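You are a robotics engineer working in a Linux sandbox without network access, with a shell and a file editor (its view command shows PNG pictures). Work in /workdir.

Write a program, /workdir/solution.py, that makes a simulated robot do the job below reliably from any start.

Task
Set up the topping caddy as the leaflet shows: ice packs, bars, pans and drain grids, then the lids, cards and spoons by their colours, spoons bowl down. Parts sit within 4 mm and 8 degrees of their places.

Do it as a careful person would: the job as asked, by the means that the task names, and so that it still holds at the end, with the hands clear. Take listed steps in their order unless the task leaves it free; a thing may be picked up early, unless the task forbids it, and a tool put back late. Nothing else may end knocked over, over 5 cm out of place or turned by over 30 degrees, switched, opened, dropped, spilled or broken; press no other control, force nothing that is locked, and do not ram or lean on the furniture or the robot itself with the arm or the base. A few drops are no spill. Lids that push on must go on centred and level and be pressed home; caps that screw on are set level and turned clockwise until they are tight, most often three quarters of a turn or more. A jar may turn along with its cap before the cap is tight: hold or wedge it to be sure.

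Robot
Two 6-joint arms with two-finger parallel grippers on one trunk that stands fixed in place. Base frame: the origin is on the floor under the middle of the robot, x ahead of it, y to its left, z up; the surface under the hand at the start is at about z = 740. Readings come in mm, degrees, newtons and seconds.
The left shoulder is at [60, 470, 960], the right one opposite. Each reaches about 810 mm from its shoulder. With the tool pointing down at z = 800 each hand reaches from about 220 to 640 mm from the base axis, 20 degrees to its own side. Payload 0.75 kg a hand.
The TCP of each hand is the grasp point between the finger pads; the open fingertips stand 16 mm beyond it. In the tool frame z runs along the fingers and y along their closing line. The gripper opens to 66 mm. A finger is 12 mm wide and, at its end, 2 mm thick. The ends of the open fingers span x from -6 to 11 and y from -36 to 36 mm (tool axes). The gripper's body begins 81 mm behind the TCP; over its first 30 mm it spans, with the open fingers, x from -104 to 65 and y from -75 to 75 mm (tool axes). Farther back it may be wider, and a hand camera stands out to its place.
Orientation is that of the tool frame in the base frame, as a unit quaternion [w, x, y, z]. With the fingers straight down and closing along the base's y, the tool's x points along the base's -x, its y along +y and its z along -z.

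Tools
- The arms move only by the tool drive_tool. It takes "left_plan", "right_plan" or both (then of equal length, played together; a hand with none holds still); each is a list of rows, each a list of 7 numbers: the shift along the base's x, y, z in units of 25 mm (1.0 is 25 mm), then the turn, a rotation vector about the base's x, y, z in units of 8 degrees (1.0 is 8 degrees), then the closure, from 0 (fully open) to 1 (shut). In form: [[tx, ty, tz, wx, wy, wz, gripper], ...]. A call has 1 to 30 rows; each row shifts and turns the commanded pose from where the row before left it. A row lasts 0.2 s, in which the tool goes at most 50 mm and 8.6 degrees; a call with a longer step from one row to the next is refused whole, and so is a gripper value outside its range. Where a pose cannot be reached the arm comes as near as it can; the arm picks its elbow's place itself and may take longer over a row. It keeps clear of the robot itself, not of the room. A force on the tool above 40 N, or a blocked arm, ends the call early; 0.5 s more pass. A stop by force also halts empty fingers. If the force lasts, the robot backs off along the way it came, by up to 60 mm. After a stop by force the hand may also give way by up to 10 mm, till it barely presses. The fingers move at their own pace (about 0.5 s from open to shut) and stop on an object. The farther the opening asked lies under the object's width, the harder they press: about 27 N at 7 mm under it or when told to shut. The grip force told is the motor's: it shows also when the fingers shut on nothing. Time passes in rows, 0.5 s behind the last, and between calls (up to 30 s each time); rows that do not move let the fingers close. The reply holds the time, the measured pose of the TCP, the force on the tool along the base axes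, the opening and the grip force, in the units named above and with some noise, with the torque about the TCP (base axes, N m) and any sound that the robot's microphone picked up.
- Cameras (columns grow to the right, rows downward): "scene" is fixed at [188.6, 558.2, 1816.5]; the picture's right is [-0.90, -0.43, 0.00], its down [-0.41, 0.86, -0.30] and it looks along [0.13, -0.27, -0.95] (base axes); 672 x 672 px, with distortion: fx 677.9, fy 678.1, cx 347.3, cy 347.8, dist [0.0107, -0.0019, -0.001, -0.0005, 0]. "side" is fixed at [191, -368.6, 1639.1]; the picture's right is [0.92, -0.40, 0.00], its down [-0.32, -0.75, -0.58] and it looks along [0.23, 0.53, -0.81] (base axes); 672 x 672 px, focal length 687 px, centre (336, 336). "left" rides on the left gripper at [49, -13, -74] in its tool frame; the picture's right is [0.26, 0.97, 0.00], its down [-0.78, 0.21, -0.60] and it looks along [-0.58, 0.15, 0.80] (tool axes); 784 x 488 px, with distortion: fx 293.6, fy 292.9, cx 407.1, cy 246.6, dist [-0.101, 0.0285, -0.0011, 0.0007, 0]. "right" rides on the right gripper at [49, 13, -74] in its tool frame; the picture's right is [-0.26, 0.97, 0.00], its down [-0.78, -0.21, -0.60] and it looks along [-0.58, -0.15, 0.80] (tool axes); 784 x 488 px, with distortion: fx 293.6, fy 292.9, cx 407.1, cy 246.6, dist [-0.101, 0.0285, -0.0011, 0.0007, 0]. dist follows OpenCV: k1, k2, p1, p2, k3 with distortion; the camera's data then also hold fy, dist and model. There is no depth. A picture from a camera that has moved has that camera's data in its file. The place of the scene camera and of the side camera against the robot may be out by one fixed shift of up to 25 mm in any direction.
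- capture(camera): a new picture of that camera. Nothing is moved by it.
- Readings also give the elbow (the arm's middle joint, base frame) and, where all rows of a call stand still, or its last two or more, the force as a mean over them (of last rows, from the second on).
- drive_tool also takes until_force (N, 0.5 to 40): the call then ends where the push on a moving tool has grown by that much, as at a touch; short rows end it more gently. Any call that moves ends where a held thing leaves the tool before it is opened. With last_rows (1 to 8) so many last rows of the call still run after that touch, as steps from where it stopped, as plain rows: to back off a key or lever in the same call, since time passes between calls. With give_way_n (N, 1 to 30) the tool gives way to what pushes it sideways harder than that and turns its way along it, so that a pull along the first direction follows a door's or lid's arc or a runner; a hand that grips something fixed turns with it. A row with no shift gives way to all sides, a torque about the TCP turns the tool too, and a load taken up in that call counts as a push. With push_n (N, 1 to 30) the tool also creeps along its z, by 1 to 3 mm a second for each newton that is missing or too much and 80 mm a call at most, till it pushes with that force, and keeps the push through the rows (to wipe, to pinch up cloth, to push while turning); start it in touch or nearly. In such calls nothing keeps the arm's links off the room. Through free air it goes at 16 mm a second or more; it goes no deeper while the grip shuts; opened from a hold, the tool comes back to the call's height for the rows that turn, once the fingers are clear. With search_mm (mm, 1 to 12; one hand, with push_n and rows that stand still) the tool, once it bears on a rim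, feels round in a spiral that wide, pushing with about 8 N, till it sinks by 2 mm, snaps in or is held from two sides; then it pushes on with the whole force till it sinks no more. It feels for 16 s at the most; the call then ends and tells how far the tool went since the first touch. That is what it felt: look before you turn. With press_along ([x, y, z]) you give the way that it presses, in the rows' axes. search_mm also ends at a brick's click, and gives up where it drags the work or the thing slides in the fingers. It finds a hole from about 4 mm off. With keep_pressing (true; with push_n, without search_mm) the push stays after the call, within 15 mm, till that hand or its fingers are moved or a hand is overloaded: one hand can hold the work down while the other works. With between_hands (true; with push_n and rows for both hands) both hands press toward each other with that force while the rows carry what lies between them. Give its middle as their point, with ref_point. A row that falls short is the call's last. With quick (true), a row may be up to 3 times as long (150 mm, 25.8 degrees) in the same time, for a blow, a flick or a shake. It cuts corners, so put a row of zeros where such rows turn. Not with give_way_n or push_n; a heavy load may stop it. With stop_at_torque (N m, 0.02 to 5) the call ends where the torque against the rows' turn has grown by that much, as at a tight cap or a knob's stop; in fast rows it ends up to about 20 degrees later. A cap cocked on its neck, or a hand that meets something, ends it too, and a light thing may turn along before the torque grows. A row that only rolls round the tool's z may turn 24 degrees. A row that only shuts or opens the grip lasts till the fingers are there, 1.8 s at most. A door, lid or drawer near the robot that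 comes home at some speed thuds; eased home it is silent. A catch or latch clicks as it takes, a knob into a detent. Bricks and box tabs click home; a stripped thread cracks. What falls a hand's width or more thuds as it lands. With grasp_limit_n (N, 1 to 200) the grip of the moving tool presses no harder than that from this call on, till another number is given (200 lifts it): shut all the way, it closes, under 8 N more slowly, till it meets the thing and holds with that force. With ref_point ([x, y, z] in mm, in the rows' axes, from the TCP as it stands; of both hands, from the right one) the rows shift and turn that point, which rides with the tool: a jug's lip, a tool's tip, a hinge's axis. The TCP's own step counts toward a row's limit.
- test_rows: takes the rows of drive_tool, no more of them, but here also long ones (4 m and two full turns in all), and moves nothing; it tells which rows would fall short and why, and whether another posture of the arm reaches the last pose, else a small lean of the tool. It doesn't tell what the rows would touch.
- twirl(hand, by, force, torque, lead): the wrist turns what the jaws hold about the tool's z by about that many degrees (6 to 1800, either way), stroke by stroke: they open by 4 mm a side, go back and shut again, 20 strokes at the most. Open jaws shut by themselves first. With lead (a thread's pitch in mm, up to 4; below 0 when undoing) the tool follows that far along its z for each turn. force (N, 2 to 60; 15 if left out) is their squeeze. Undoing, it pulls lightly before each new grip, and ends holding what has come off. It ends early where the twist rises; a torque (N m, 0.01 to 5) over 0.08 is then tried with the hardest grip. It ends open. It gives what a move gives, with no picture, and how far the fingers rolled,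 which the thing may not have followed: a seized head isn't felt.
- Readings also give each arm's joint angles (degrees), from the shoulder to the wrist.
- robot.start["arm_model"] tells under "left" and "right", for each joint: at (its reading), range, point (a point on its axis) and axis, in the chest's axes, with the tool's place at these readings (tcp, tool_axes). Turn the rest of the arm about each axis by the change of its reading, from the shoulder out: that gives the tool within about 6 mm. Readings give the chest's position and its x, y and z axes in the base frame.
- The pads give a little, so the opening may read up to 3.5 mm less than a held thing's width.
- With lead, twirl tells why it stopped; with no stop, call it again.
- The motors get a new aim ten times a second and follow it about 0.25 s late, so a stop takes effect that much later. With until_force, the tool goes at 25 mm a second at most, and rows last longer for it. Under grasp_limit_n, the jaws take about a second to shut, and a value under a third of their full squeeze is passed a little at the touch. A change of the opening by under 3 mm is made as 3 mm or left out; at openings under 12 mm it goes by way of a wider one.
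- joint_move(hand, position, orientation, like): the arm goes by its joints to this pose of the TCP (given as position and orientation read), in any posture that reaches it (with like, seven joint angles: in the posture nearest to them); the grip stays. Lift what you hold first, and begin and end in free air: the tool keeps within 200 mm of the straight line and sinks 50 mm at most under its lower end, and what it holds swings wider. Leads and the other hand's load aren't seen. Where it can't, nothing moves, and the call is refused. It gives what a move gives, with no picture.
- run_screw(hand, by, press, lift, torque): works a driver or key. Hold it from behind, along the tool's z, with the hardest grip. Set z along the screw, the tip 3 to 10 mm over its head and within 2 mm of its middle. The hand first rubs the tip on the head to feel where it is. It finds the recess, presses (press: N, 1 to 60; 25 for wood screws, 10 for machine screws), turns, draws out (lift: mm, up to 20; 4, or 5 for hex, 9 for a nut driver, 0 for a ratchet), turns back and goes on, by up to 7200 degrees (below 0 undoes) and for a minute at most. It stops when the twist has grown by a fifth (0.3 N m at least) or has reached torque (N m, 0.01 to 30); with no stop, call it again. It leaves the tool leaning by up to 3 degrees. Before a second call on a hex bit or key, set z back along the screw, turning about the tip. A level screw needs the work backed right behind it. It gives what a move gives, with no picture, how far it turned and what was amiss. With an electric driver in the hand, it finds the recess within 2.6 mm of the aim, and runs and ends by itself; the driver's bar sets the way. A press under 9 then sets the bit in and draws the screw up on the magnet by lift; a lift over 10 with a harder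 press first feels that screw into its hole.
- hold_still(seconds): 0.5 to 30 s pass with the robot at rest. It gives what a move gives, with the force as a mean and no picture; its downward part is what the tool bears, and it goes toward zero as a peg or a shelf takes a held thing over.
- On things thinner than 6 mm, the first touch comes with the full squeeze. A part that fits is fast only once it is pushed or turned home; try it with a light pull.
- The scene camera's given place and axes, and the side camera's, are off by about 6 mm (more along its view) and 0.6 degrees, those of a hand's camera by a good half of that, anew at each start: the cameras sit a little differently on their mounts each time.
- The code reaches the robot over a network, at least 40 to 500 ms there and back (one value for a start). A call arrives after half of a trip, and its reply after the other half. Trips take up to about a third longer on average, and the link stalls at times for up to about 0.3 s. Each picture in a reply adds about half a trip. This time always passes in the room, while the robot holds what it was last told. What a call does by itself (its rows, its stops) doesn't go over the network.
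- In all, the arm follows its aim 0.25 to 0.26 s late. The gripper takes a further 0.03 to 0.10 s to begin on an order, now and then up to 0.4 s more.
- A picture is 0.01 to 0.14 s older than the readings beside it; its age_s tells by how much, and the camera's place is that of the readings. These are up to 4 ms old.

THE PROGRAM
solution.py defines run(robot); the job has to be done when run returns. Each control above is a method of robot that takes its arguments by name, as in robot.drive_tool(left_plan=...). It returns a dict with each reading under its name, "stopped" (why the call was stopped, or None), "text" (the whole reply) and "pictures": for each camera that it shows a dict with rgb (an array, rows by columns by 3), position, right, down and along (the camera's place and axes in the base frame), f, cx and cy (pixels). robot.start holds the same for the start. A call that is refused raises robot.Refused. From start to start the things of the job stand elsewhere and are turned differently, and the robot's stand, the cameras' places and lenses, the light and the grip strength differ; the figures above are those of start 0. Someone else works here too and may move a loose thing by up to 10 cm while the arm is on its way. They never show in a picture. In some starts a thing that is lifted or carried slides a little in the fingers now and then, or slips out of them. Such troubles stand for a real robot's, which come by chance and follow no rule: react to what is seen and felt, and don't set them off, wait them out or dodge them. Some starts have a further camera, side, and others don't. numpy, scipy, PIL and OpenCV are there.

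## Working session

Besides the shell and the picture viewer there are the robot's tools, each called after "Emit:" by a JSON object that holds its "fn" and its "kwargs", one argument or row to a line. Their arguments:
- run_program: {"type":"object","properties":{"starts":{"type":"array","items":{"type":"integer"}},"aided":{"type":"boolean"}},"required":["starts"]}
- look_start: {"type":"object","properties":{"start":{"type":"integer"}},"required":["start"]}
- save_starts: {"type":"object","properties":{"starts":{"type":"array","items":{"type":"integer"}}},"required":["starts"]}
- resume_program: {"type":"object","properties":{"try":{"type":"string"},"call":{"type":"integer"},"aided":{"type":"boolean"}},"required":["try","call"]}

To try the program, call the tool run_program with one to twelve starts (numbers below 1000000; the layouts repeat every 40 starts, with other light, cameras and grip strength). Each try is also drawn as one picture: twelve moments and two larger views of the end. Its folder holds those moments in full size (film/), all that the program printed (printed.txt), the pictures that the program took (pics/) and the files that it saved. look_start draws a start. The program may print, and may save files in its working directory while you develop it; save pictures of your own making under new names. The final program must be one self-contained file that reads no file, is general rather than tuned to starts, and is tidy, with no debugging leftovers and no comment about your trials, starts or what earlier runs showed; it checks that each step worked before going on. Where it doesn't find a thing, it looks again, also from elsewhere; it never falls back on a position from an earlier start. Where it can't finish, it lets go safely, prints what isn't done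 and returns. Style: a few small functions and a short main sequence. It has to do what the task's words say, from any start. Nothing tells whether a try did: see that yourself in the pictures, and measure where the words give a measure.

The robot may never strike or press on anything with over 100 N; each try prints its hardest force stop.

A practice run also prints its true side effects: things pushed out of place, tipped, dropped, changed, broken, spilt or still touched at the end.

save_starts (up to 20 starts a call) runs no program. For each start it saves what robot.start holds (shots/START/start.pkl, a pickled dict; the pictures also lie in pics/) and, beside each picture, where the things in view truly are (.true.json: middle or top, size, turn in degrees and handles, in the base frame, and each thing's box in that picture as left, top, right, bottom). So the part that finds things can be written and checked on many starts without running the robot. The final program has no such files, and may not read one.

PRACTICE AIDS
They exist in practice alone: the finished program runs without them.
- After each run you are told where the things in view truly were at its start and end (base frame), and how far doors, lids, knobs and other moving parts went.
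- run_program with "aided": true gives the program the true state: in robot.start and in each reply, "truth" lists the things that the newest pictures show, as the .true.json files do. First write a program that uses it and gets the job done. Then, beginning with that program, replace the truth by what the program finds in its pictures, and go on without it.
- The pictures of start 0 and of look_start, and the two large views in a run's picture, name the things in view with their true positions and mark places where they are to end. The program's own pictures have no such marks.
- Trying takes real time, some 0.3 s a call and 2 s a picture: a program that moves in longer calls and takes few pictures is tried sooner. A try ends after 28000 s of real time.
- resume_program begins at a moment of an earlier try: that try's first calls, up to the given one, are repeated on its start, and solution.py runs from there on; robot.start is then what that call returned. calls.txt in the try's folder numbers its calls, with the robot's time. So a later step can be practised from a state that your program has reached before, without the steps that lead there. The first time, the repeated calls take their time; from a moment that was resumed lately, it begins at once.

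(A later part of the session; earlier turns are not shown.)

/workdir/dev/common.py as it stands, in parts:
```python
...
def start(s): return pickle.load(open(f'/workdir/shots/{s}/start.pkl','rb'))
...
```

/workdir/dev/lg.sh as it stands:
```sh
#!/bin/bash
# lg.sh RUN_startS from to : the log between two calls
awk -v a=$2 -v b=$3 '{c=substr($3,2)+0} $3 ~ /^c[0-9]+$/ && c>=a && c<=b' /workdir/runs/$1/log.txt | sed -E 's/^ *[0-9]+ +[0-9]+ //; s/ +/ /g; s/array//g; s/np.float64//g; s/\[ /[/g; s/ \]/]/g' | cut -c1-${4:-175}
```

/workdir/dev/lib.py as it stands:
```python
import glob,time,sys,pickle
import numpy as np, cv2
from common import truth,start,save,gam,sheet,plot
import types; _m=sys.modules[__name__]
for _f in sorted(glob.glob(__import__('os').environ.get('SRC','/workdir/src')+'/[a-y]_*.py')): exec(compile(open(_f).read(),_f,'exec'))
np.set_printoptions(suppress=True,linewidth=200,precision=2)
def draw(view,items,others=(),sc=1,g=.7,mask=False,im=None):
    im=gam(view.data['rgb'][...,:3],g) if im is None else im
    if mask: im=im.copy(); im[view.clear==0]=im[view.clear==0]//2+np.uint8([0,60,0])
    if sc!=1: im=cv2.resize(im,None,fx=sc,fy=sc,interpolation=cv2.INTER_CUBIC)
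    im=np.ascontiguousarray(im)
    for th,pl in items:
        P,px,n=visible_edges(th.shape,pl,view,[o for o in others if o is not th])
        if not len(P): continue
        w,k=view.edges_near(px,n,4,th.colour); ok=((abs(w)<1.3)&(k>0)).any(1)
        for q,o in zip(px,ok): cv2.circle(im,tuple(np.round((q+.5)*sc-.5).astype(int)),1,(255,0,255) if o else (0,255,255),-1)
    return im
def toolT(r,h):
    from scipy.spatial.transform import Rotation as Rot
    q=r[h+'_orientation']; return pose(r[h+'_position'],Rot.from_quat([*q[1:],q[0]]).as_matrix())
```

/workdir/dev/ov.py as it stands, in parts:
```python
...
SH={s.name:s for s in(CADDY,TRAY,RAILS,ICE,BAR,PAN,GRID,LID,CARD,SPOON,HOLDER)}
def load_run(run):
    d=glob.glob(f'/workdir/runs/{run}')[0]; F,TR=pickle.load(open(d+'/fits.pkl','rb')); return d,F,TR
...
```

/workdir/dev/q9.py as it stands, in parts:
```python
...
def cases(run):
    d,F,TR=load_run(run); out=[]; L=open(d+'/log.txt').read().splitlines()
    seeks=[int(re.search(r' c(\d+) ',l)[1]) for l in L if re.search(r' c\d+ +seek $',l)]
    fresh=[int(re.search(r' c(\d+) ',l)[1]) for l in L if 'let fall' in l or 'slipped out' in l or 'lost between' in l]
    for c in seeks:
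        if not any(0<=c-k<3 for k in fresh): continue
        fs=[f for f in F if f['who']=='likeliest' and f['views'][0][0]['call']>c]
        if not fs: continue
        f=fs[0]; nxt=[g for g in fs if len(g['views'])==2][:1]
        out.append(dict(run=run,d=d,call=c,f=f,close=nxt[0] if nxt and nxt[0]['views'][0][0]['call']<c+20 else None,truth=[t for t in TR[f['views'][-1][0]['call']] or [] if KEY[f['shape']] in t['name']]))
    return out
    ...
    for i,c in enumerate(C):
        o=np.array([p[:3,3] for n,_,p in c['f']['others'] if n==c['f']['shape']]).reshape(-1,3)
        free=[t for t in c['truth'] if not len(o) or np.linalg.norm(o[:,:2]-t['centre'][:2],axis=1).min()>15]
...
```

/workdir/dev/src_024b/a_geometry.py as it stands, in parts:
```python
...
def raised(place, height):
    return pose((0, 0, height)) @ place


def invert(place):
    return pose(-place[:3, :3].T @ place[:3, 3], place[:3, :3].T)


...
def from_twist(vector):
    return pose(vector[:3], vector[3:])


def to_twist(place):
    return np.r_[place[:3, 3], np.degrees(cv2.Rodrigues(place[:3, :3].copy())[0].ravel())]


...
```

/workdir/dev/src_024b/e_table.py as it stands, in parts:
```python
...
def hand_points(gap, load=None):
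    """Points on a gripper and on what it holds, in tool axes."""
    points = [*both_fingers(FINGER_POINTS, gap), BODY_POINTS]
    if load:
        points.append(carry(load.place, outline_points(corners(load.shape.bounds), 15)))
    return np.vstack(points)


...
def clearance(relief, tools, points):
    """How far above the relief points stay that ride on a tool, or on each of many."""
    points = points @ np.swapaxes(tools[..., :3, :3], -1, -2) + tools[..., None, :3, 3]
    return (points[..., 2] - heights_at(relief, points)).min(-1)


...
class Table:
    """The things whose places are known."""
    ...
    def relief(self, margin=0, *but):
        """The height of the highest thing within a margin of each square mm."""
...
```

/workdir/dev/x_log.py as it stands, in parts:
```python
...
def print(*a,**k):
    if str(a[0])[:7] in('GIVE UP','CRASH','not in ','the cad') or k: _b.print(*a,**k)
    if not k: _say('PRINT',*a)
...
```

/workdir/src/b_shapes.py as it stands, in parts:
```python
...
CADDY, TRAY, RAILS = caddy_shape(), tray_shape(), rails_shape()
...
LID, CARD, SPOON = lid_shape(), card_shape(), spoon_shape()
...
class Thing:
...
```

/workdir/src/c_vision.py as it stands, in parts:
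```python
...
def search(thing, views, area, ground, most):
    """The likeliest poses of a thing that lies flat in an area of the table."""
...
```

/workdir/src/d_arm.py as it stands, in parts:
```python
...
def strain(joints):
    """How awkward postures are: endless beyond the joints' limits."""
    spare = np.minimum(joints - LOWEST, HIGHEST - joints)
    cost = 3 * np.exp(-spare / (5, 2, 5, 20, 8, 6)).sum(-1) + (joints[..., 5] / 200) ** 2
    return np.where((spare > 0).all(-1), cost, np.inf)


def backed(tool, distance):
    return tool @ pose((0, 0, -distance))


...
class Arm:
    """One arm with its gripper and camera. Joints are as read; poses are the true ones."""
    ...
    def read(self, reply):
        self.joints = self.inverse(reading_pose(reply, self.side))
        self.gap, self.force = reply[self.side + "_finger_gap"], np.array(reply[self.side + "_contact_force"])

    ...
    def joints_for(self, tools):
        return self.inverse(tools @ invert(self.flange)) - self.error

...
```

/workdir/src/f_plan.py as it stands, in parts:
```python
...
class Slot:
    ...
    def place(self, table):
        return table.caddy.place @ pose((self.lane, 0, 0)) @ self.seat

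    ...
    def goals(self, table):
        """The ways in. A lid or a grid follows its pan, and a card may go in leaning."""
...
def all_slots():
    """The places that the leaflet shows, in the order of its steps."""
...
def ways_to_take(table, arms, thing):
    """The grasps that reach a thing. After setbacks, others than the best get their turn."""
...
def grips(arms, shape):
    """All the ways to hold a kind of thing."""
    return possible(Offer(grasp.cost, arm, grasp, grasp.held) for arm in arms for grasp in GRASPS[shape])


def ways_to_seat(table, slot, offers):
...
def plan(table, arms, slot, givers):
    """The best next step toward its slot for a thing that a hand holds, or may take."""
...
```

View /workdir/v/a.png

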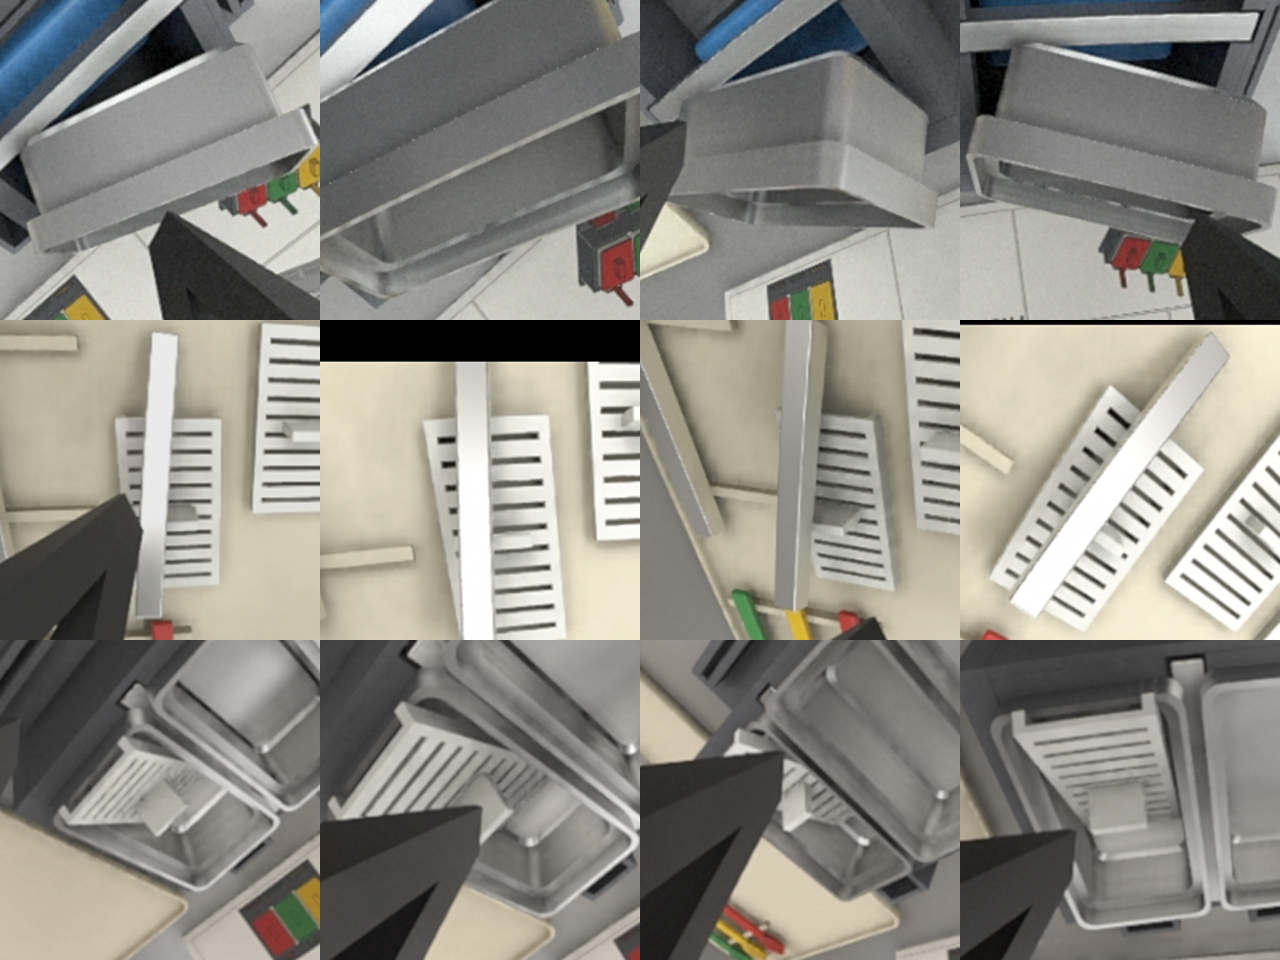

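```bash
cd /workdir; dev/lg.sh 025_start6 955 1070 150 | grep -vE "likeliest|LIKELY|go_on|c10(09|1[0-9]|2[0-4])" | sed -E 's/miss \[[^]]*\] \[[^]]*\]//' | awk '!(/fit#/ && prev ~ /fit#/ && ++k>2){print} !/fit#/{k=0} {prev=$0}' | head -120
```

```text
c955 -> ('SOUGHT', 'green card', (([606., 253., 755.]), ([0., 1., -0.])), 'true', [([605.0, 257.0, 753.0], 2.0, 90)])
c955 plan 
c955 -> ('PLAN', 'hand over', 'left', (11.1), ([343.3, -124.5, 820.2, 57.8, 23.3, 19.5]), 'hold', ([0. , 13.8, 16.6, 69.3, 69.3, -69.3]))
c955 pick 
c956 L follow [565.2 307.6 800.7] d 5  q [-3 40 107 -107 41 130] gap 65.9 F [-4 1 2]
c958 L follow [605.3 255.7 824.] d 69  q [-20 58 41 -1 81 67] gap 65.9 F [2 -2 2]
c959 fit#1337 green card pic [957, 959] sup 0.94 n 164 [0. 0.6 -2. -0.3 -0.3 -0.9]
c959 fit#1338 green card pic [957, 959] sup 0.93 n 164 [0. 0.7 -2. -0.3 -0.4 -0.9]
c959 fit#1339 green card pic [957, 959] sup 0.93 n 164 [0. 0.7 -2. -0.3 -0.4 -0.8]
c959 close_on 
c960 L settle [607.8 261.2 791.7] d 34  q [-20 62 40 -1 79 68] gap 60.8 F [1 0 1]
c964 L grip 0 gap 49.0 force 33.2 moved [-1.2 1.9 0.9 -0.2 -0.2 -0.]
c965 L creep [606.1 257.7 797.3] d 30  q [-20 61 39 -2 81 68] gap 49.0 F [0 0 -4]
c966 fit#1341 green card pic [966] sup 0.95 n 97 [-1.1 -0.3 0. 0.5 1.7 -0.5]
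c966 fit#1342 green card pic [966] sup 0.96 n 97 [-1.6 -0.3 0.7 0.6 2.4 -0.6]
c966 plan 
c966 -> ('PLAN', 'hand over', 'left', (7.0), ([343.7, -125.3, 822.8, 59.1, 24.4, 19.]), 'hold', ([0.2, 12.4, 14.2, 68. , 68. , -69.2]))
c966 hand_over 
c967 R follow [393.9 -280.7 872.9] d 252  q [7 30 111 59 78 -47] gap 65.9 F [-3 -1 1]
c967 PRINT the right arm is held up
c967 plan 
c967 -> ('PLAN', 'hand over', 'left', (7.0), ([343.7, -125.3, 822.8, 59.1, 24.4, 19.]), 'hold', ([0.2, 12.4, 14.2, 68. , 68. , -69.2]))
c968 R follow [335.7 -518.6 980.] d 285  q [-7 -17 125 1 72 1] gap 65.9 F [3 0 1]
c968 PRINT the right arm is held up
c968 plan 
c968 -> ('PLAN', 'hand over', 'left', (7.0), ([343.7, -125.3, 822.8, 59.1, 24.4, 19.]), 'hold', ([0.2, 12.4, 14.2, 68. , 68. , -69.2]))
c968 hand_over 
c969 R follow [393.9 -280.7 872.9] d 256  q [6 30 109 58 80 -45] gap 65.9 F [-3 -1 2]
c969 PRINT the right arm is held up
c969 plan 
c969 -> ('PLAN', 'hand over', 'left', (7.0), ([343.7, -125.3, 822.8, 59.1, 24.4, 19.]), 'hold', ([0.2, 12.4, 14.2, 68. , 68. , -69.2]))
c970 R follow [335.7 -518.6 980.] d 278  q [-8 -16 124 2 72 1] gap 65.9 F [3 -1 0]
c970 PRINT the right arm is held up
c970 plan 
c970 -> ('PLAN', 'hand over', 'left', (7.0), ([343.7, -125.3, 822.8, 59.1, 24.4, 19.]), 'hold', ([0.2, 12.4, 14.2, 68. , 68. , -69.2]))
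c970 hand_over 
c971 R follow [393.9 -280.7 872.9] d 260  q [5 30 108 59 81 -44] gap 65.9 F [-3 0 1]
c971 PRINT the right arm is held up
c971 plan 
c971 -> ('PLAN', 'hand over', 'left', (7.0), ([343.7, -125.3, 822.8, 59.1, 24.4, 19.]), 'hold', ([0.2, 12.4, 14.2, 68. , 68. , -69.2]))
c972 R follow [335.7 -518.6 980.] d 274  q [-10 -14 121 3 72 0] gap 65.9 F [3 -1 0]
c972 hand_over 
c973 R follow [393.9 -280.7 872.9] d 262  q [4 32 106 59 83 -43] gap 65.9 F [-3 -1 1]
c974 L follow [350. -60. 840.] d 410  q [-57 41 76 -20 37 15] gap 49.0 F [1 -1 1]
c975 L follow [350. -130. 840.] d 71  q [-61 55 49 -14 49 5] gap 49.0 F [-4 7 1]
c976 fit#1343 green card pic [976] sup 0.94 n 98 [-1.3 -0.2 0.1 0.1 3.6 -0.2]
c976 fit#1344 green card pic [976] sup 0.96 n 96 [-1.1 0.2 1.1 -0.5 3.3 0.3]
c977 R follow [384.3 -191.4 857.2] d 86  q [15 35 104 70 77 -41] gap 65.9 F [-3 -1 2]
c978 fit#1345 green card pic [978] sup 0.81 n 79 [-2.9 0.1 -0.3 1.7 -0.7 0.4]
c978 close_on 
c979 R settle [378.6 -169.7 850.4] d 21  q [19 35 104 71 73 -40] gap 14.0 F [0 0 1]
c983 R grip 0 gap 2.2 force 33.0 moved [0. 0.8 0.7 -0.1 0.1 0.]
c984 L grip 66.0 gap 65.9 force 0.0 moved [0. -1.5 1.5 0.3 -0. -0.1]
c985 L follow [343.9 -95.5 900.6] d 73  q [-60 43 61 -14 50 6] gap 65.9 F [4 -8 -1]
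c986 fit#1346 green card pic [986] sup 0.93 n 58 [0.8 -0.4 -0.2 0.7 -0.6 -0.2]
c986 fit#1347 green card pic [986] sup 0.95 n 59 [1.8 -0.2 -2.1 0.5 0.1 -0.]
c986 plan 
c986 -> ('PLAN', 'seat', None, inf, None, 'hold', None)
c986 set_down 
c986 put_down 
c987 R follow [463.7 4.7 878.9] d 190  q [32 59 48 69 75 -5] gap 1.8 F [-5 -3 1]
c988 fit#1348 green card pic [988] sup 0.80 n 59 [0.3 -0.3 -0.1 0.9 4.2 -0.9]
c988 fit#1349 green card pic [988] sup 0.90 n 61 [-0.8 -0. -0.4 -0.4 10.3 -0.3]
c988 PRINT the green card has slid in the fingers
c988 plan 
c988 -> ('PLAN', 'seat', None, inf, None, 'hold', None)
c988 set_down 
c988 put_down 
c989 R follow [464.4 6. 880.] d 8  q [32 60 47 68 76 -4] gap 1.8 F [2 1 1]
c990 fit#1350 green card pic [990] sup 0.92 n 61 [0.1 -0. 0. -0. 0.1 0.]
c990 fit#1351 green card pic [990] sup 0.92 n 63 [0.2 -0. 0.1 -0.1 0.4 0.1]
c990 lower 
c991 R settle [465.6 2.6 865.3] d 16  q [32 62 45 68 76 -4] gap 1.8 F [-6 -3 2]
c996 fit#1352 green card pic [996] sup 0.93 n 61 [0.1 0. 0.1 -0.3 0.7 -0.1]
c996 fit#1353 green card pic [996] sup 0.93 n 61 [-0.2 -0. 0.5 -0.4 0.8 -0.2]
c996 -> ('LOWER', 'green card', np.True_, (1.4), 'true', None)
c996 let_go 
c997 R grip 14 gap 13.7 force 0.1 moved [-0.3 -0.1 -0.4 0.1 -0.1 0.1]
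c998 R creep [472.3 -8. 863.5] d 20  q [31 62 45 68 77 -5] gap 13.7 F [9 5 -3]
c999 R follow [486.4 -35.4 879.9] d 36  q [28 60 46 67 81 -6] gap 65.9 F [4 2 -2]
c999 plan 
c999 -> ('PLAN', 'hand over', 'right', (17.5), ([384.2, -56.2, 815.9, -21.5, -26.3, -7.8]), 'hold', ([-20.1, 0. , 40.1, 0. , 140. , 0.]))
c1000 L follow [335.7 518.6 980.] d 620  q [11 -13 119 -2 74 0] gap 65.9 F [4 0 0]
c1000 pick 
c1001 R follow [431.3 2.8 931.7] d 83  q [51 38 59 3 61 80] gap 65.9 F [5 7 0]
c1003 R follow [448.1 -51.9 884.7] d 76  q [31 35 94 89 48 -35] gap 65.9 F [4 1 -2]
c1004 fit#1354 green card pic [1002, 1004] sup 0.04 n 140 [-0. -0.3 0. -0. -0. -1.1]
c1004 fit#1355 green card pic [1002, 1004] sup 0.06 n 143 [0. 1. 0. 3.7 -0.1 -0.8]
c1004 fit#1356 green card pic [1002, 1004] sup 0.13 n 165 [0.7 23. 1.4 -1.1 -0.2 -0.9]
c1005 R follow [470.2 -46.7 902.5] d 29  q [29 44 67 63 67 -6] gap 65.9 F [-6 -4 1]
c1006 fit#1357 green card pic [1002, 1004, 1006] sup 0.04 n 209 [-0.5 -0.8 -0. 0.2 -0.1 -0.1]
c1006 fit#1358 green card pic [1002, 1004, 1006] sup 0.09 n 212 [-0.2 -2.8 0.5 -6.8 3. 2.]
c1006 fit#1359 green card pic [1002, 1004, 1006] sup 0.14 n 237 [0.8 23. 1.5 -1. -0.1 -1.]
c1007 R follow [447.7 -12.2 929.5] d 49  q [43 39 59 23 63 46] gap 65.9 F [1 1 -2]
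c1008 fit#1360 green card pic [1002, 1004, 1006, 1008] sup 0.03 n 285 [-0.6 -1. -0. 0.2 -0.1 0.4]
c1008 fit#1361 green card pic [1002, 1004, 1006, 1008] sup 0.07 n 288 [-0.2 -2.8 0.5 -6.8 3.1 2.]
c1008 fit#1362 green card pic [1002, 1004, 1006, 1008] sup 0.10 n 324 [0.8 23. 1.5 -1. -0.1 -1.]
c1008 PRINT the green card is not where it was
c1008 seek 
c1025 -> ('SOUGHT', 'green card', (([391., -83., 751.]), ([0.2, 1. , 0.])), 'true', [([393.0, -83.0, 751.0], -81.0, 88)])
c1025 plan 
c1025 -> ('PLAN', 'seat', None, inf, None, 'hold', None)
c1025 nudge 
c1026 L follow [335.7 518.6 980.] d 592  q [11 -13 119 -2 74 1] gap 65.9 F [4 2 -1]
c1027 R follow [392.9 -81.2 797.8] d 479  q [48 43 75 4 62 -1] gap 0.0 F [-3 -2 1]
c1028 R settle [396.1 -82.2 784.6] d 12  q [48 44 75 4 60 -1] gap 0.0 F [1 1 2]
c1033 R follow [404.9 -99.5 816.8] d 50  q [45 40 76 5 64 -4] gap 65.9 F [1 0 -2]
c1034 fit#1445 green card pic [1034] sup 0.60 n 73 [0.5 -2.8 -4.2 0.7 -2.9 1.2]
c1034 fit#1446 green card pic [1034] sup 0.97 n 102 [9.9 -3.8 -3.5 0.5 -4.2 -1.2]
c1034 fit#1447 green card pic [1034] sup 0.55 n 56 [-0.2 -6. -3.5 0.4 -2.4 1.1]
c1034 plan 
c1034 -> ('PLAN', 'seat', None, inf, None, 'hold', None)
c1034 nudge 
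c1035 R follow [400.5 -93. 796.1] d 24  q [47 42 76 4 61 -1] gap 0.0 F [0 -2 1]
c1036 R settle [403.8 -94. 782.8] d 13  q [46 44 76 4 60 -1] gap 0.0 F [-1 0 1]
c1041 R follow [411.8 -111.5 814.1] d 50  q [44 39 77 4 63 -4] gap 65.9 F [0 0 -3]
c1042 fit#1448 green card pic [1042] sup 0.03 n 102 [-1.5 -0.2 0. -0. 0. -0.1]
c1042 fit#1449 green card pic [1042] sup 0.98 n 60 [19.1 -4.9 -7.9 6.6 -2. -8.]
c1042 fit#1450 green card pic [1042] sup 0.00 n 0 [0. 0. 0. 0. 0. 0.]
c1042 plan 
```

```bash
cd /workdir; dev/lg.sh 025_start6 806 850 190 | grep -vE "likeliest|LIKELY|fit#|plan $" | head -48; dev/lg.sh 025_start6 850 925 150 | grep -E "PLAN|PRINT|TEXT" | head -40
```

```text
c806 L follow [611.1 309.5 838.6] d 144 miss [1.2 -0. -1.6] [-0. -0.2 -0.3] q [-21 41 75 22 48 -1] gap 65.9 F [-4 0 1]
c808 L follow [642.2 363.1 835.3] d 61 miss [-0.8 -0.9 0.] [0. -0. -0.2] q [-2 59 39 -25 82 89] gap 65.9 F [-9 0 1]
c809 close_on 
c810 L settle [641.5 349.9 807.6] d 31 miss [-0.8 1.9 -1.] [-0.1 -0.1 -0.1] q [-2 60 44 -27 76 93] gap 14.4 F [0 1 2]
c811 L go_on 6 miss [-0.4 -0.8 0.2] [0. -0.2 -0.1] q [-2.9 60.2 44.6 -26.9 75.1 93.3] F [-8 0 1]
c812 L go_on 5 miss [0.9 0. 1.8] [-0. -0.4 -0.] q [-2.9 60.6 44.4 -27. 74.8 93.3] F [-3 0 1]
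c813 L go_on 12 miss [1.1 0.4 0.4] [0.1 -0.5 0.] q [-3.4 61.8 44.4 -27. 73.4 93.3] F [-6 1 1]
c814 L grip 0 gap 1.8 force 32.7 moved [-0.1 -0.5 0.5 0.2 -0.1 -0.1]
c815 L creep [641.4 341.5 816.] d 30 miss [-0.3 -0.2 -2.] [-0.1 -0.3 -0.1] q [-3 59 44 -27 76 92] gap 1.8 F [2 0 -3]
c816 -> ('PLAN', 'seat', 'left', (7.4), ([548.3, 36.7, 755.8, -3.3, 3.2, 83.]), 'hold', ([19.3, -0.3, 41.6, 176.6, -1.1, -34.5]))
c816 seat 
c817 L follow [551.1 58.8 829.9] d 297 miss [-1.5 -2.4 1.7] [-0.1 -0.3 -0.4] q [-32 64 31 -26 74 70] gap 1.8 F [1 -1 1]
c818 lower 
c819 L settle [548.3 57.1 818.6] d 13 miss [0.1 2. -3.9] [0.1 0.1 -0.3] q [-32 65 33 -26 73 71] gap 1.8 F [-6 3 1]
c820 L go_on 6 miss [-1.7 1. -1.] [0.3 0.3 -0.2] q [-31.9 65.3 32.9 -26. 72.4 70.9] F [-6 4 1]
c821 L go_on 4 miss [0. 0.6 -1.4] [0.3 0.3 -0.2] q [-31.7 66.5 31.3 -26. 72.8 70.9] F [-5 3 0]
c822 L go_on 6 miss [2.3 0. 6.6] [-0.3 -0.5 -0.3] q [-31.6 65.8 32.4 -26.2 71.6 71.7] F [9 -6 -2]
c823 L go_on 0 miss [2. -0.2 4.4] [-0.4 -0.8 -0.3] q [-31.7 65.5 33.4 -26.3 70.7 72.1] F [0 -2 -1]
c824 L go_on 10 miss [5.6 -2.2 14.6] [-1.5 -1.3 0.3] q [-31.5 65.4 34.1 -27.2 69.2 72.5] F [2 0 15]
c824 -> ('LOWER', 'yellow card', False, (13.8), 'true', (([-1.6, -1. , 39.]), 'yaw', 0.0, 'tilt', 2))
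c825 L creep [555.3 58.5 839.4] d 32 miss [2.6 4.1 -1.7] [-0.1 -0.3 -0.] q [-31 63 33 -27 72 71] gap 1.8 F [4 -1 -4]
c825 PRINT the yellow card did not go in
c825 -> ('PLAN', 'hand over', 'left', (12.9), ([443.8, -42. , 800.9, -8.5, -31.3, 123.]), 'hold', ([19.5, -0.3, 41.5, -176.4, 0.8, 34.8]))
c825 hand_over 
c826 R follow [466.9 -201.1 865.3] d 362 miss [-1.4 -0.3 -1.5] [-0.7 -0.1 0.2] q [12 39 90 66 74 23] gap 65.9 F [-4 -1 1]
c827 L follow [420. 30. 840.] d 142 miss [3.7 -5.3 24.] [-1.8 -2.2 -0.6] q [-59 39 76 33 52 -18] gap 2.2 F [-5 5 21]
c827 PRINT the left arm is held up
c827 -> ('PLAN', 'hand over', 'left', (12.9), ([443.8, -42. , 800.9, -8.5, -31.3, 123.]), 'hold', ([19.5, -0.3, 41.5, -176.4, 0.8, 34.8]))
c828 R follow [335.7 -518.6 980.] d 362 miss [-0.1 0.3 0.2] [0.1 -0.1 -0.1] q [-12 -13 119 4 73 -1] gap 65.9 F [3 -1 0]
c828 hand_over 
c829 R follow [466.9 -201.1 865.3] d 362 miss [0.9 0.9 0.] [-0.5 0.1 0.] q [12 39 89 66 74 23] gap 65.9 F [-4 -1 1]
c830 L follow [420. 30. 840.] d 25 miss [2.9 -2.7 22.4] [-1.2 -1.9 -0.8] q [-59 39 76 33 52 -17] gap 2.2 F [-9 7 26]
c830 PRINT the left arm is held up
c830 -> ('PLAN', 'hand over', 'left', (12.9), ([443.8, -42. , 800.9, -8.5, -31.3, 123.]), 'hold', ([19.5, -0.3, 41.5, -176.4, 0.8, 34.8]))
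c831 R follow [335.7 -518.6 980.] d 363 miss [-0.1 -0. 0.3] [0.2 -0.2 -0.1] q [-12 -13 120 4 73 -1] gap 65.9 F [3 -1 1]
c831 hand_over 
c832 R follow [466.9 -201.1 865.3] d 362 miss [-0.3 -1.1 -2.] [-0.2 0.2 0.2] q [12 39 90 67 75 22] gap 65.9 F [-3 -1 1]
c833 L follow [420. 30. 840.] d 23 miss [2.9 -3.2 22.1] [-0.8 -1.7 -0.6] q [-59 39 75 33 53 -17] gap 1.8 F [-9 9 27]
c833 PRINT the left arm is held up
c833 -> ('PLAN', 'hand over', 'left', (12.9), ([443.8, -42. , 800.9, -8.5, -31.3, 123.]), 'hold', ([19.5, -0.3, 41.5, -176.4, 0.8, 34.8]))
c834 R follow [335.7 -518.6 980.] d 362 miss [2.7 1.2 1.7] [0.1 0.2 -0.1] q [-11 -13 119 4 73 -1] gap 65.9 F [3 -1 1]
c834 hand_over 
c835 R follow [466.9 -201.1 865.3] d 361 miss [-3.5 -1.6 0.1] [-0.2 0.1 0.4] q [12 39 91 67 75 22] gap 65.9 F [-4 0 1]
c836 L follow [420. 30. 840.] d 22 miss [3.9 -5.1 21.4] [-1.2 -1.6 -0.5] q [-59 40 75 32 53 -17] gap 2.2 F [-12 13 32]
c836 PRINT the left arm is held up
c836 -> ('PLAN', 'hand over', 'left', (12.9), ([443.8, -42. , 800.9, -8.5, -31.3, 123.]), 'hold', ([19.5, -0.3, 41.5, -176.4, 0.8, 34.8]))
c837 R follow [335.7 -518.6 980.] d 360 miss [3.4 -0.6 0.6] [0.2 0. 0.1] q [-12 -12 119 4 73 -1] gap 65.9 F [4 0 0]
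c837 hand_over 
c851 PRINT the left arm is held up
c851 -> ('PLAN', 'hand over', 'left', (12.9), ([443.8, -42. , 800.9, -8.5, -31.3, 123.]), 'hold', ([19.5, -0.3, 41.5, -176.4, 0.8, 34.8]))
c854 PRINT the left arm is held up
c854 -> ('PLAN', 'hand over', 'left', (12.9), ([443.8, -42. , 800.9, -8.5, -31.3, 123.]), 'hold', ([19.5, -0.3, 41.5, -176.4, 0.8, 34.8]))
c857 PRINT the left arm is held up
c857 -> ('PLAN', 'hand over', 'left', (12.9), ([443.8, -42. , 800.9, -8.5, -31.3, 123.]), 'hold', ([19.5, -0.3, 41.5, -176.4, 0.8, 34.8]))
c860 PRINT the left arm is held up
c860 -> ('PLAN', 'hand over', 'left', (12.9), ([443.8, -42. , 800.9, -8.5, -31.3, 123.]), 'hold', ([19.5, -0.3, 41.5, -176.4, 0.8, 34.8]))
c863 PRINT the left arm is held up
c863 -> ('PLAN', 'hand over', 'left', (12.9), ([443.8, -42. , 800.9, -8.5, -31.3, 123.]), 'hold', ([19.5, -0.3, 41.5, -176.4, 0.8, 34.8]))
c866 PRINT the left arm is held up
c866 -> ('PLAN', 'hand over', 'left', (12.9), ([443.8, -42. , 800.9, -8.5, -31.3, 123.]), 'hold', ([19.5, -0.3, 41.5, -176.4, 0.8, 34.8]))
c869 PRINT the left arm is held up
c869 -> ('PLAN', 'hand over', 'left', (12.9), ([443.8, -42. , 800.9, -8.5, -31.3, 123.]), 'hold', ([19.5, -0.3, 41.5, -176.4, 0.8, 34.8]))
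c872 PRINT the left arm is held up
c872 -> ('PLAN', 'hand over', 'left', (12.9), ([443.8, -42. , 800.9, -8.5, -31.3, 123.]), 'hold', ([19.5, -0.3, 41.5, -176.4, 0.8, 34.8]))
c876 PRINT the left arm is held up
c876 -> ('PLAN', 'hand over', 'left', (12.9), ([443.8, -42. , 800.9, -8.5, -31.3, 123.]), 'hold', ([19.5, -0.3, 41.5, -176.4, 0.8, 34.8]))
c879 PRINT the left arm is held up
c879 -> ('PLAN', 'hand over', 'left', (12.9), ([443.8, -42. , 800.9, -8.5, -31.3, 123.]), 'hold', ([19.5, -0.3, 41.5, -176.4, 0.8, 34.8]))
c883 PRINT the left arm is held up
c883 -> ('PLAN', 'hand over', 'left', (12.9), ([443.8, -42. , 800.9, -8.5, -31.3, 123.]), 'hold', ([19.5, -0.3, 41.5, -176.4, 0.8, 34.8]))
c887 PRINT the left arm is held up
c887 -> ('PLAN', 'hand over', 'left', (12.9), ([443.8, -42. , 800.9, -8.5, -31.3, 123.]), 'hold', ([19.5, -0.3, 41.5, -176.4, 0.8, 34.8]))
c891 PRINT the left arm is held up
c891 -> ('PLAN', 'hand over', 'left', (12.9), ([443.8, -42. , 800.9, -8.5, -31.3, 123.]), 'hold', ([19.5, -0.3, 41.5, -176.4, 0.8, 34.8]))
c895 PRINT the left arm is held up
c895 -> ('PLAN', 'hand over', 'left', (12.9), ([443.8, -42. , 800.9, -8.5, -31.3, 123.]), 'hold', ([19.5, -0.3, 41.5, -176.4, 0.8, 34.8]))
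c899 PRINT the left arm is held up
c899 -> ('PLAN', 'hand over', 'left', (12.9), ([443.8, -42. , 800.9, -8.5, -31.3, 123.]), 'hold', ([19.5, -0.3, 41.5, -176.4, 0.8, 34.8]))
c903 PRINT the left arm is held up
c903 -> ('PLAN', 'hand over', 'left', (12.9), ([443.8, -42. , 800.9, -8.5, -31.3, 123.]), 'hold', ([19.5, -0.3, 41.5, -176.4, 0.8, 34.8]))
c907 PRINT the left arm is held up
c907 -> ('PLAN', 'hand over', 'left', (12.9), ([443.8, -42. , 800.9, -8.5, -31.3, 123.]), 'hold', ([19.5, -0.3, 41.5, -176.4, 0.8, 34.8]))
c911 PRINT the left arm is held up
c911 -> ('PLAN', 'hand over', 'left', (12.9), ([443.8, -42. , 800.9, -8.5, -31.3, 123.]), 'hold', ([19.5, -0.3, 41.5, -176.4, 0.8, 34.8]))
c921 TEXT right hand out of reach, approached as far as the arm can: row 1 (row 1: the arm would meet the other arm; short by 5.0 mm and 0.0 degrees)
c921 PRINT the right arm did not get through: out of reach
c921 -> ('PLAN', 'seat', None, inf, None, 'hold', None)
c922 PRINT the left arm is held up
```

```bash
cd /workdir; dev/lg.sh 025_start6 836 926 150 | grep -E "R follow|TEXT|grip" | awk 'NR%3==1 || NR>46' | head -30; dev/lg.sh 025_start6 966 973 150 | grep -E "R follow|TEXT"; sed -n '917,924p' runs/025_start6/calls.txt | cut -c1-200
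```

```text
c837 R follow [335.7 -518.6 980.] d 360 miss [3.4 -0.6 0.6] [0.2 0. 0.1] q [-12 -12 119 4 73 -1] gap 65.9 F [4 0 0]
c841 R follow [466.9 -201.1 865.3] d 361 miss [-3.7 -1.9 -2.8] [-0.2 0.1 0.1] q [12 39 91 67 74 22] gap 65.9 F [-4 -1 1]
c846 R follow [335.7 -518.6 980.] d 361 miss [-0.4 -1.3 1.8] [0.2 -0.1 0.2] q [-12 -13 119 4 73 -2] gap 65.9 F [4 0 1]
c850 R follow [466.9 -201.1 865.3] d 364 miss [-1.6 -0.1 -2.1] [-0.3 -0.3 0.4] q [12 39 90 67 74 22] gap 65.9 F [-4 -1 1]
c855 R follow [335.7 -518.6 980.] d 363 miss [-0.8 -1.3 -0.4] [0.1 -0.3 0.3] q [-12 -13 120 4 72 -2] gap 65.9 F [5 -1 2]
c859 R follow [466.9 -201.1 865.3] d 360 miss [-2.1 -0.4 -3.2] [-0.4 -0.1 0.2] q [12 39 90 67 74 22] gap 65.9 F [-4 0 1]
c864 R follow [335.7 -518.6 980.] d 362 miss [1.4 -1.9 2.3] [-0. -0.2 0.2] q [-12 -13 119 4 73 -2] gap 65.9 F [3 0 1]
c868 R follow [466.9 -201.1 865.3] d 362 miss [-0. -1.4 -1.3] [-0.3 0.1 0.5] q [12 39 89 66 75 23] gap 65.9 F [-4 -1 2]
c873 R follow [335.7 -518.6 980.] d 362 miss [0.7 0.1 2.3] [0.1 0. 0.2] q [-12 -13 119 4 73 -1] gap 65.9 F [3 0 1]
c878 R follow [466.9 -201.1 865.3] d 358 miss [0.6 -1.8 -1.5] [-0.3 -0.1 0.3] q [11 39 89 66 75 22] gap 65.9 F [-4 -1 1]
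c884 R follow [335.7 -518.6 980.] d 362 miss [1.1 0.3 1.8] [-0.3 -0.3 0.1] q [-11 -13 119 4 73 -1] gap 65.9 F [3 0 0]
c889 R follow [466.9 -201.1 865.3] d 363 miss [-1.6 -0.5 -0.1] [-0.1 -0.1 0.2] q [12 39 90 67 74 22] gap 65.9 F [-5 -1 1]
c896 R follow [335.7 -518.6 980.] d 362 miss [1.3 0.8 0.3] [-0. -0.2 0.1] q [-11 -13 119 4 73 -1] gap 65.9 F [3 0 0]
c901 R follow [466.9 -201.1 865.3] d 364 miss [1.3 -0.5 -1.4] [-0.2 0.1 0.] q [12 39 89 67 74 23] gap 65.9 F [-4 -1 2]
c908 R follow [335.7 -518.6 980.] d 362 miss [1. -0.6 3.4] [0.1 0. -0.] q [-12 -13 119 4 73 -1] gap 65.9 F [3 -1 0]
c913 R follow [466.9 -201.1 865.3] d 361 miss [-1.9 1.2 -2.3] [-0.1 -0.1 0.2] q [12 39 90 67 74 22] gap 65.9 F [-3 -2 1]
c917 R follow [432.9 -99.4 866.7] d 105 miss [8.8 -4.9 3.6] [0.2 -0.3 -1.1] q [32 27 99 59 37 39] gap 65.9 F [4 -1 0]
c921 TEXT right hand out of reach, approached as far as the arm can: row 1 (row 1: the arm would meet the other arm; short by 5.0 mm and 0.0 degrees)
c923 L grip 66.0 gap 65.9 force 0.0 moved [1.4 -7.6 0.1 0.5 -0.1 -0.2]
c924 R follow [335.7 -518.6 980.] d 461 miss [-36.5 23.1 -14.9] [-3.7 1.8 4.4] q [-4 -19 128 0 72 3] gap 14.0 F [4 0 0]
c925 R follow [335.7 -518.6 980.] d 46 miss [-32.5 21.4 -15.] [-3.7 1.8 4.3] q [-5 -18 127 0 71 3] gap 14.0 F [-2 1 -1]
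c967 R follow [393.9 -280.7 872.9] d 252 miss [-30.4 18.1 -14.3] [-1.8 -3.6 3.4] q [7 30 111 59 78 -47] gap 65.9 F [-3 -1 1]
c968 R follow [335.7 -518.6 980.] d 285 miss [-24.2 15.9 -9.8] [-2.5 0.9 3.2] q [-7 -17 125 1 72 1] gap 65.9 F [3 0 1]
c969 R follow [393.9 -280.7 872.9] d 256 miss [-23.1 11.1 -10.7] [-1.5 -2.3 2.8] q [6 30 109 58 80 -45] gap 65.9 F [-3 -1 2]
c970 R follow [335.7 -518.6 980.] d 278 miss [-17.1 9.9 -7.6] [-2. 0.7 2.2] q [-8 -16 124 2 72 1] gap 65.9 F [3 -1 0]
c971 R follow [393.9 -280.7 872.9] d 260 miss [-16. 8.1 -5.7] [-1.2 -1.5 1.4] q [5 30 108 59 81 -44] gap 65.9 F [-3 0 1]
c972 R follow [335.7 -518.6 980.] d 274 miss [-8.3 7. -4.] [-0.8 0.6 1.3] q [-10 -14 121 3 72 0] gap 65.9 F [3 -1 0]
c973 R follow [393.9 -280.7 872.9] d 262 miss [-6.2 3.7 -5.1] [-0.6 -0.8 0.7] q [4 32 106 59 83 -43] gap 65.9 F [-3 -1 1]
917 2291.8 s drive_tool
918 2291.9 s capture
919 2295.8 s drive_tool
920 2297.8 s drive_tool
921 2298.6 s drive_tool
922 2302.6 s drive_tool
923 2304.2 s drive_tool
924 2308.9 s drive_tool
```

```bash
cd /workdir; dev/lg.sh 025_start7 1456 1500 150 | grep -vE "likeliest|LIKELY|go_on" | sed -E 's/miss \[[^]]*\] \[[^]]*\]//' | head -50
```

```text
c1456 -> ('SOUGHT', 'red lid', (([568., 65., 842.]), ([0., 0., 1.])), 'true', [([533.0, 111.0, 831.0], -90.0, 0)])
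c1456 plan 
c1456 -> ('PLAN', 'seat', 'left', (2.1), ([532.1, 37.3, 815.3, -0.1, 0. , 89.8]), 'hold', ([-0. , 13.3, 32.1, 113.4, 113.4, -25.1]))
c1456 pick 
c1457 L follow [560.2 146.9 886.] d 126  q [-17 44 75 -68 59 58] gap 66.0 F [0 0 0]
c1459 L follow [532.9 66.9 910.3] d 88  q [-46 46 50 19 65 -58] gap 66.0 F [0 0 1]
c1460 fit#2510 red lid pic [1458, 1460] sup 0.81 n 286 [-0.1 -0.4 -0.6 0. 0.5 -0.2]
c1460 fit#2511 red lid pic [1458, 1460] sup 0.83 n 275 [0. -0.5 -0.8 0. 0.8 -0.2]
c1460 fit#2512 red lid pic [1458, 1460] sup 0.75 n 289 [-0.4 0.7 0.3 -0.1 -0.9 -0.3]
c1460 fit#2513 red lid pic [1460] sup 0.90 n 160 [0.1 0.1 -0. 0.1 0.1 0.]
c1460 close_on 
c1461 L settle [546.1 65. 878.] d 36  q [-45 51 46 18 64 -57] gap 23.0 F [-5 6 1]
c1465 L grip 0 gap 11.0 force 26.9 moved [-0.7 -0.4 -0.5 -0. -0.1 -0.1]
c1466 L creep [555.7 65.6 890.1] d 30  q [-44 52 42 18 66 -55] gap 11.0 F [1 0 -3]
c1467 fit#2514 red lid pic [1467] sup 0.90 n 94 [0.6 0.7 0.1 -1.3 -1.5 0.1]
c1467 fit#2515 red lid pic [1467] sup 0.89 n 94 [0.6 0.7 0.3 -1.7 -1.6 0.1]
c1467 plan 
c1467 -> ('PLAN', 'seat', 'left', (0.1), ([532.1, 37.3, 815.3, -0.1, 0. , 89.8]), 'hold', ([-0.5, 12.4, 32.5, 115.1, 114.7, -25.2]))
c1467 seat 
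c1468 L follow [519.6 36.9 877.8] d 48  q [-49 53 43 20 67 -54] gap 11.0 F [0 -1 0]
c1469 fit#2516 red lid pic [1469] sup 0.93 n 95 [0.5 0.8 0.1 -1.4 -1.5 -0.1]
c1469 fit#2517 red lid pic [1469] sup 0.94 n 96 [-0.3 0.1 0.4 -0.3 -0. -0.2]
c1469 fit#2518 caddy pic [1469] sup 0.93 n 14 [0.8 -0.9 -0.4 0.1 -0. 0.2]
c1469 lower 
c1470 L settle [516. 33.9 868.9] d 11  q [-50 53 45 20 66 -55] gap 11.0 F [1 -2 1]
c1473 -> ('LOWER', 'red lid', False, (12.8), 'true', (([-76.1, 1. , 0.5]), 'yaw', 1.0, 'tilt', 0))
c1474 L creep [521.7 34.7 887.5] d 28  q [-49 52 43 20 67 -54] gap 11.0 F [1 -1 -3]
c1474 PRINT the red lid did not go in
c1474 plan 
c1474 -> ('PLAN', 'seat', 'left', (0.1), ([531.4, 36.4, 815.7, -0.1, -0. , 90.]), 'hold', ([-0.5, 12.6, 32.5, 115.3, 114.4, -25.2]))
c1474 seat 
c1475 L follow [518.8 35.9 878.1] d 8  q [-49 53 43 20 67 -54] gap 11.0 F [1 -1 1]
c1476 fit#2519 red lid pic [1476] sup 0.94 n 95 [0.5 0.6 0.1 -0.9 -1.5 -0.4]
c1476 fit#2520 red lid pic [1476] sup 0.95 n 96 [-0.2 0. 0.4 0.6 -0.1 -0.4]
c1476 fit#2521 caddy pic [1476] sup 0.00 n 0 [0. 0. 0. 0. 0. 0.]
c1476 seek_caddy 
c1477 L follow [454.2 154.4 999.1] d 181  q [-40 23 70 3 76 -4] gap 11.0 F [5 -4 0]
c1478 spot_caddy 
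c1478 -> 0.19
c1479 L follow [455.5 135.3 1002.4] d 18  q [-47 27 64 19 81 48] gap 11.0 F [-5 4 -2]
c1480 spot_caddy 
c1480 -> 0.19
c1481 L follow [537.2 165.2 1009.5] d 87  q [-33 39 40 2 90 123] gap 11.0 F [4 -3 2]
c1482 spot_caddy 
c1482 -> 0.17
c1484 L follow [434. 200.2 976.6] d 113  q [-28 5 106 -25 44 -36] gap 11.0 F [4 -3 -1]
c1485 spot_caddy 
c1485 -> 0.19
c1486 L follow [439.4 137. 996.2] d 67  q [-43 10 94 6 46 -128] gap 11.0 F [-4 3 -2]
c1487 spot_caddy 
```

```bash
cd /workdir/dev; cp -r ../src src_025; cat > st.py <<'E'
"""state of a logged run at a fit number"""
from ov import *
import re
class FakeRobot:
    def __init__(s): s.start=start(0)
def state(run,n,mounts=True):
    d,F,TR=load_run(run); L=open(d+'/log.txt').read()
    m=re.search(r'-> (\[\(array.*)',L)[1]; cal=eval(m.replace('array','np.array'))
    r=FakeRobot(); arms=[Arm(r,'left'),Arm(r,'right')]
    for a,(e,f) in zip(arms,cal):
        a.error,a.flange=e,from_twist(f)
        a.mount=[v[0]['mount'] for g in F[:n] for v in g['views'] if v[0]['side']==a.side][-1]
    t=Table(); t.things=[Thing(SH[a],b,c) for a,b,c in F[n]['others']]
    t.caddy=([x for x in t.things if x.shape is CADDY]+[None])[0]
    return t,arms,F
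E
cat > t.py <<'E'
from st import *
t,arms,F=state('025_start6',1337); L,R=arms
print(to_twist(t.caddy.place))
slot=all_slots()[14]; slot.thing=Thing(CARD,'green',F[1337]['place']); t.things.append(slot.thing); print(slot.colour)
tk=ways_to_seat(t,slot,grips(arms,CARD))
for o in tk[:30:2]: print(o.arm.side,round(o.cost,1),to_twist(o.grasp.held),to_twist(invert(slot.place(t))@o.goal.place))
print(len(tk))
o=plan(t,arms,slot,ways_to_take(t,arms,slot.thing)); print(o.step,o.cost,o.taker.cost,to_twist(o.taker.grasp.held),to_twist(invert(slot.place(t))@o.taker.goal.place))
print(to_twist(invert(F[1346]['place'])))
for g in (o.taker.grasp.held,invert(F[1346]['place'])):
  for goal in slot.goals(t):
    tool=goal.place@g; q=R.joints_for(np.array([tool,raised(tool,24),backed(tool,55)])); s=strain(q).max(); room=clearance(t.relief(0,slot.thing),tool,hand_points(14))
    if s<20: print(to_twist(invert(slot.place(t))@goal.place),s,room)
  print()
E
python t.py
```

```text
[461.56 125.92 740.3   -0.14  -0.32  82.88]
green
left 1.5 [   5.36    0.     39.95    0.   -165.      0.  ] [0. 0. 0. 0. 0. 0.]
left 1.9 [   4.47    0.     40.38    0.   -170.      0.  ] [0. 0. 0. 0. 0. 0.]
left 2.0 [  0.65   0.    41.28   0.   170.     0.  ] [   0.    0.    0.    0.   -0. -180.]
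left 2.1 [-16.32   0.    41.23   0.   160.     0.  ] [   0.    0.    0.    0.   -0. -180.]
left 2.1 [-14.35   0.    41.28   0.   170.     0.  ] [   0.    0.    0.    0.   -0. -180.]
left 2.1 [   6.21    0.     39.45    0.   -160.      0.  ] [0. 0. 0. 0. 0. 0.]
left 2.4 [-19.47  -0.    40.38 179.32   0.    15.69] [   0.    0.    0.    0.   -0. -180.]
left 2.4 [  20.36    0.     39.95    0.   -165.      0.  ] [0. 0. 0. 0. 0. 0.]
left 2.6 [ -0.34   0.    41.3    0.   165.     0.  ] [   0.    0.    0.    0.   -0. -180.]
left 2.9 [-13.37   0.    41.18   0.   175.     0.  ] [   0.    0.    0.    0.   -0. -180.]
left 3.0 [  9.64   0.    39.95 178.46   0.    23.49] [   0.    0.    0.    0.   -0. -180.]
left 3.1 [  21.21    0.     39.45    0.   -160.      0.  ] [0. 0. 0. 0. 0. 0.]
left 3.1 [-18.55  -0.    40.73 179.83   0.     7.85] [   0.    0.    0.    0.   -0. -180.]
left 3.5 [-15.34   0.    41.3    0.   165.     0.  ] [   0.    0.    0.    0.   -0. -180.]
left 3.6 [  3.25   0.    40.83 173.87   0.   -46.59] [0.   0.84 0.04 6.   0.   0.  ]
116Traceback (most recent call last):
  File "/workdir/dev/t.py", line 8, in <module>
    o=plan(t,arms,slot,ways_to_take(t,arms,slot.thing)); print(o.step,o.cost,o.taker.cost,to_twist(o.taker.grasp.held),to_twist(invert(slot.place(t))@o.taker.goal.place))
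                                                                                                                                                      ^^^^^^^^^^^^^^^^^^
AttributeError: 'NoneType' object has no attribute 'place'
```

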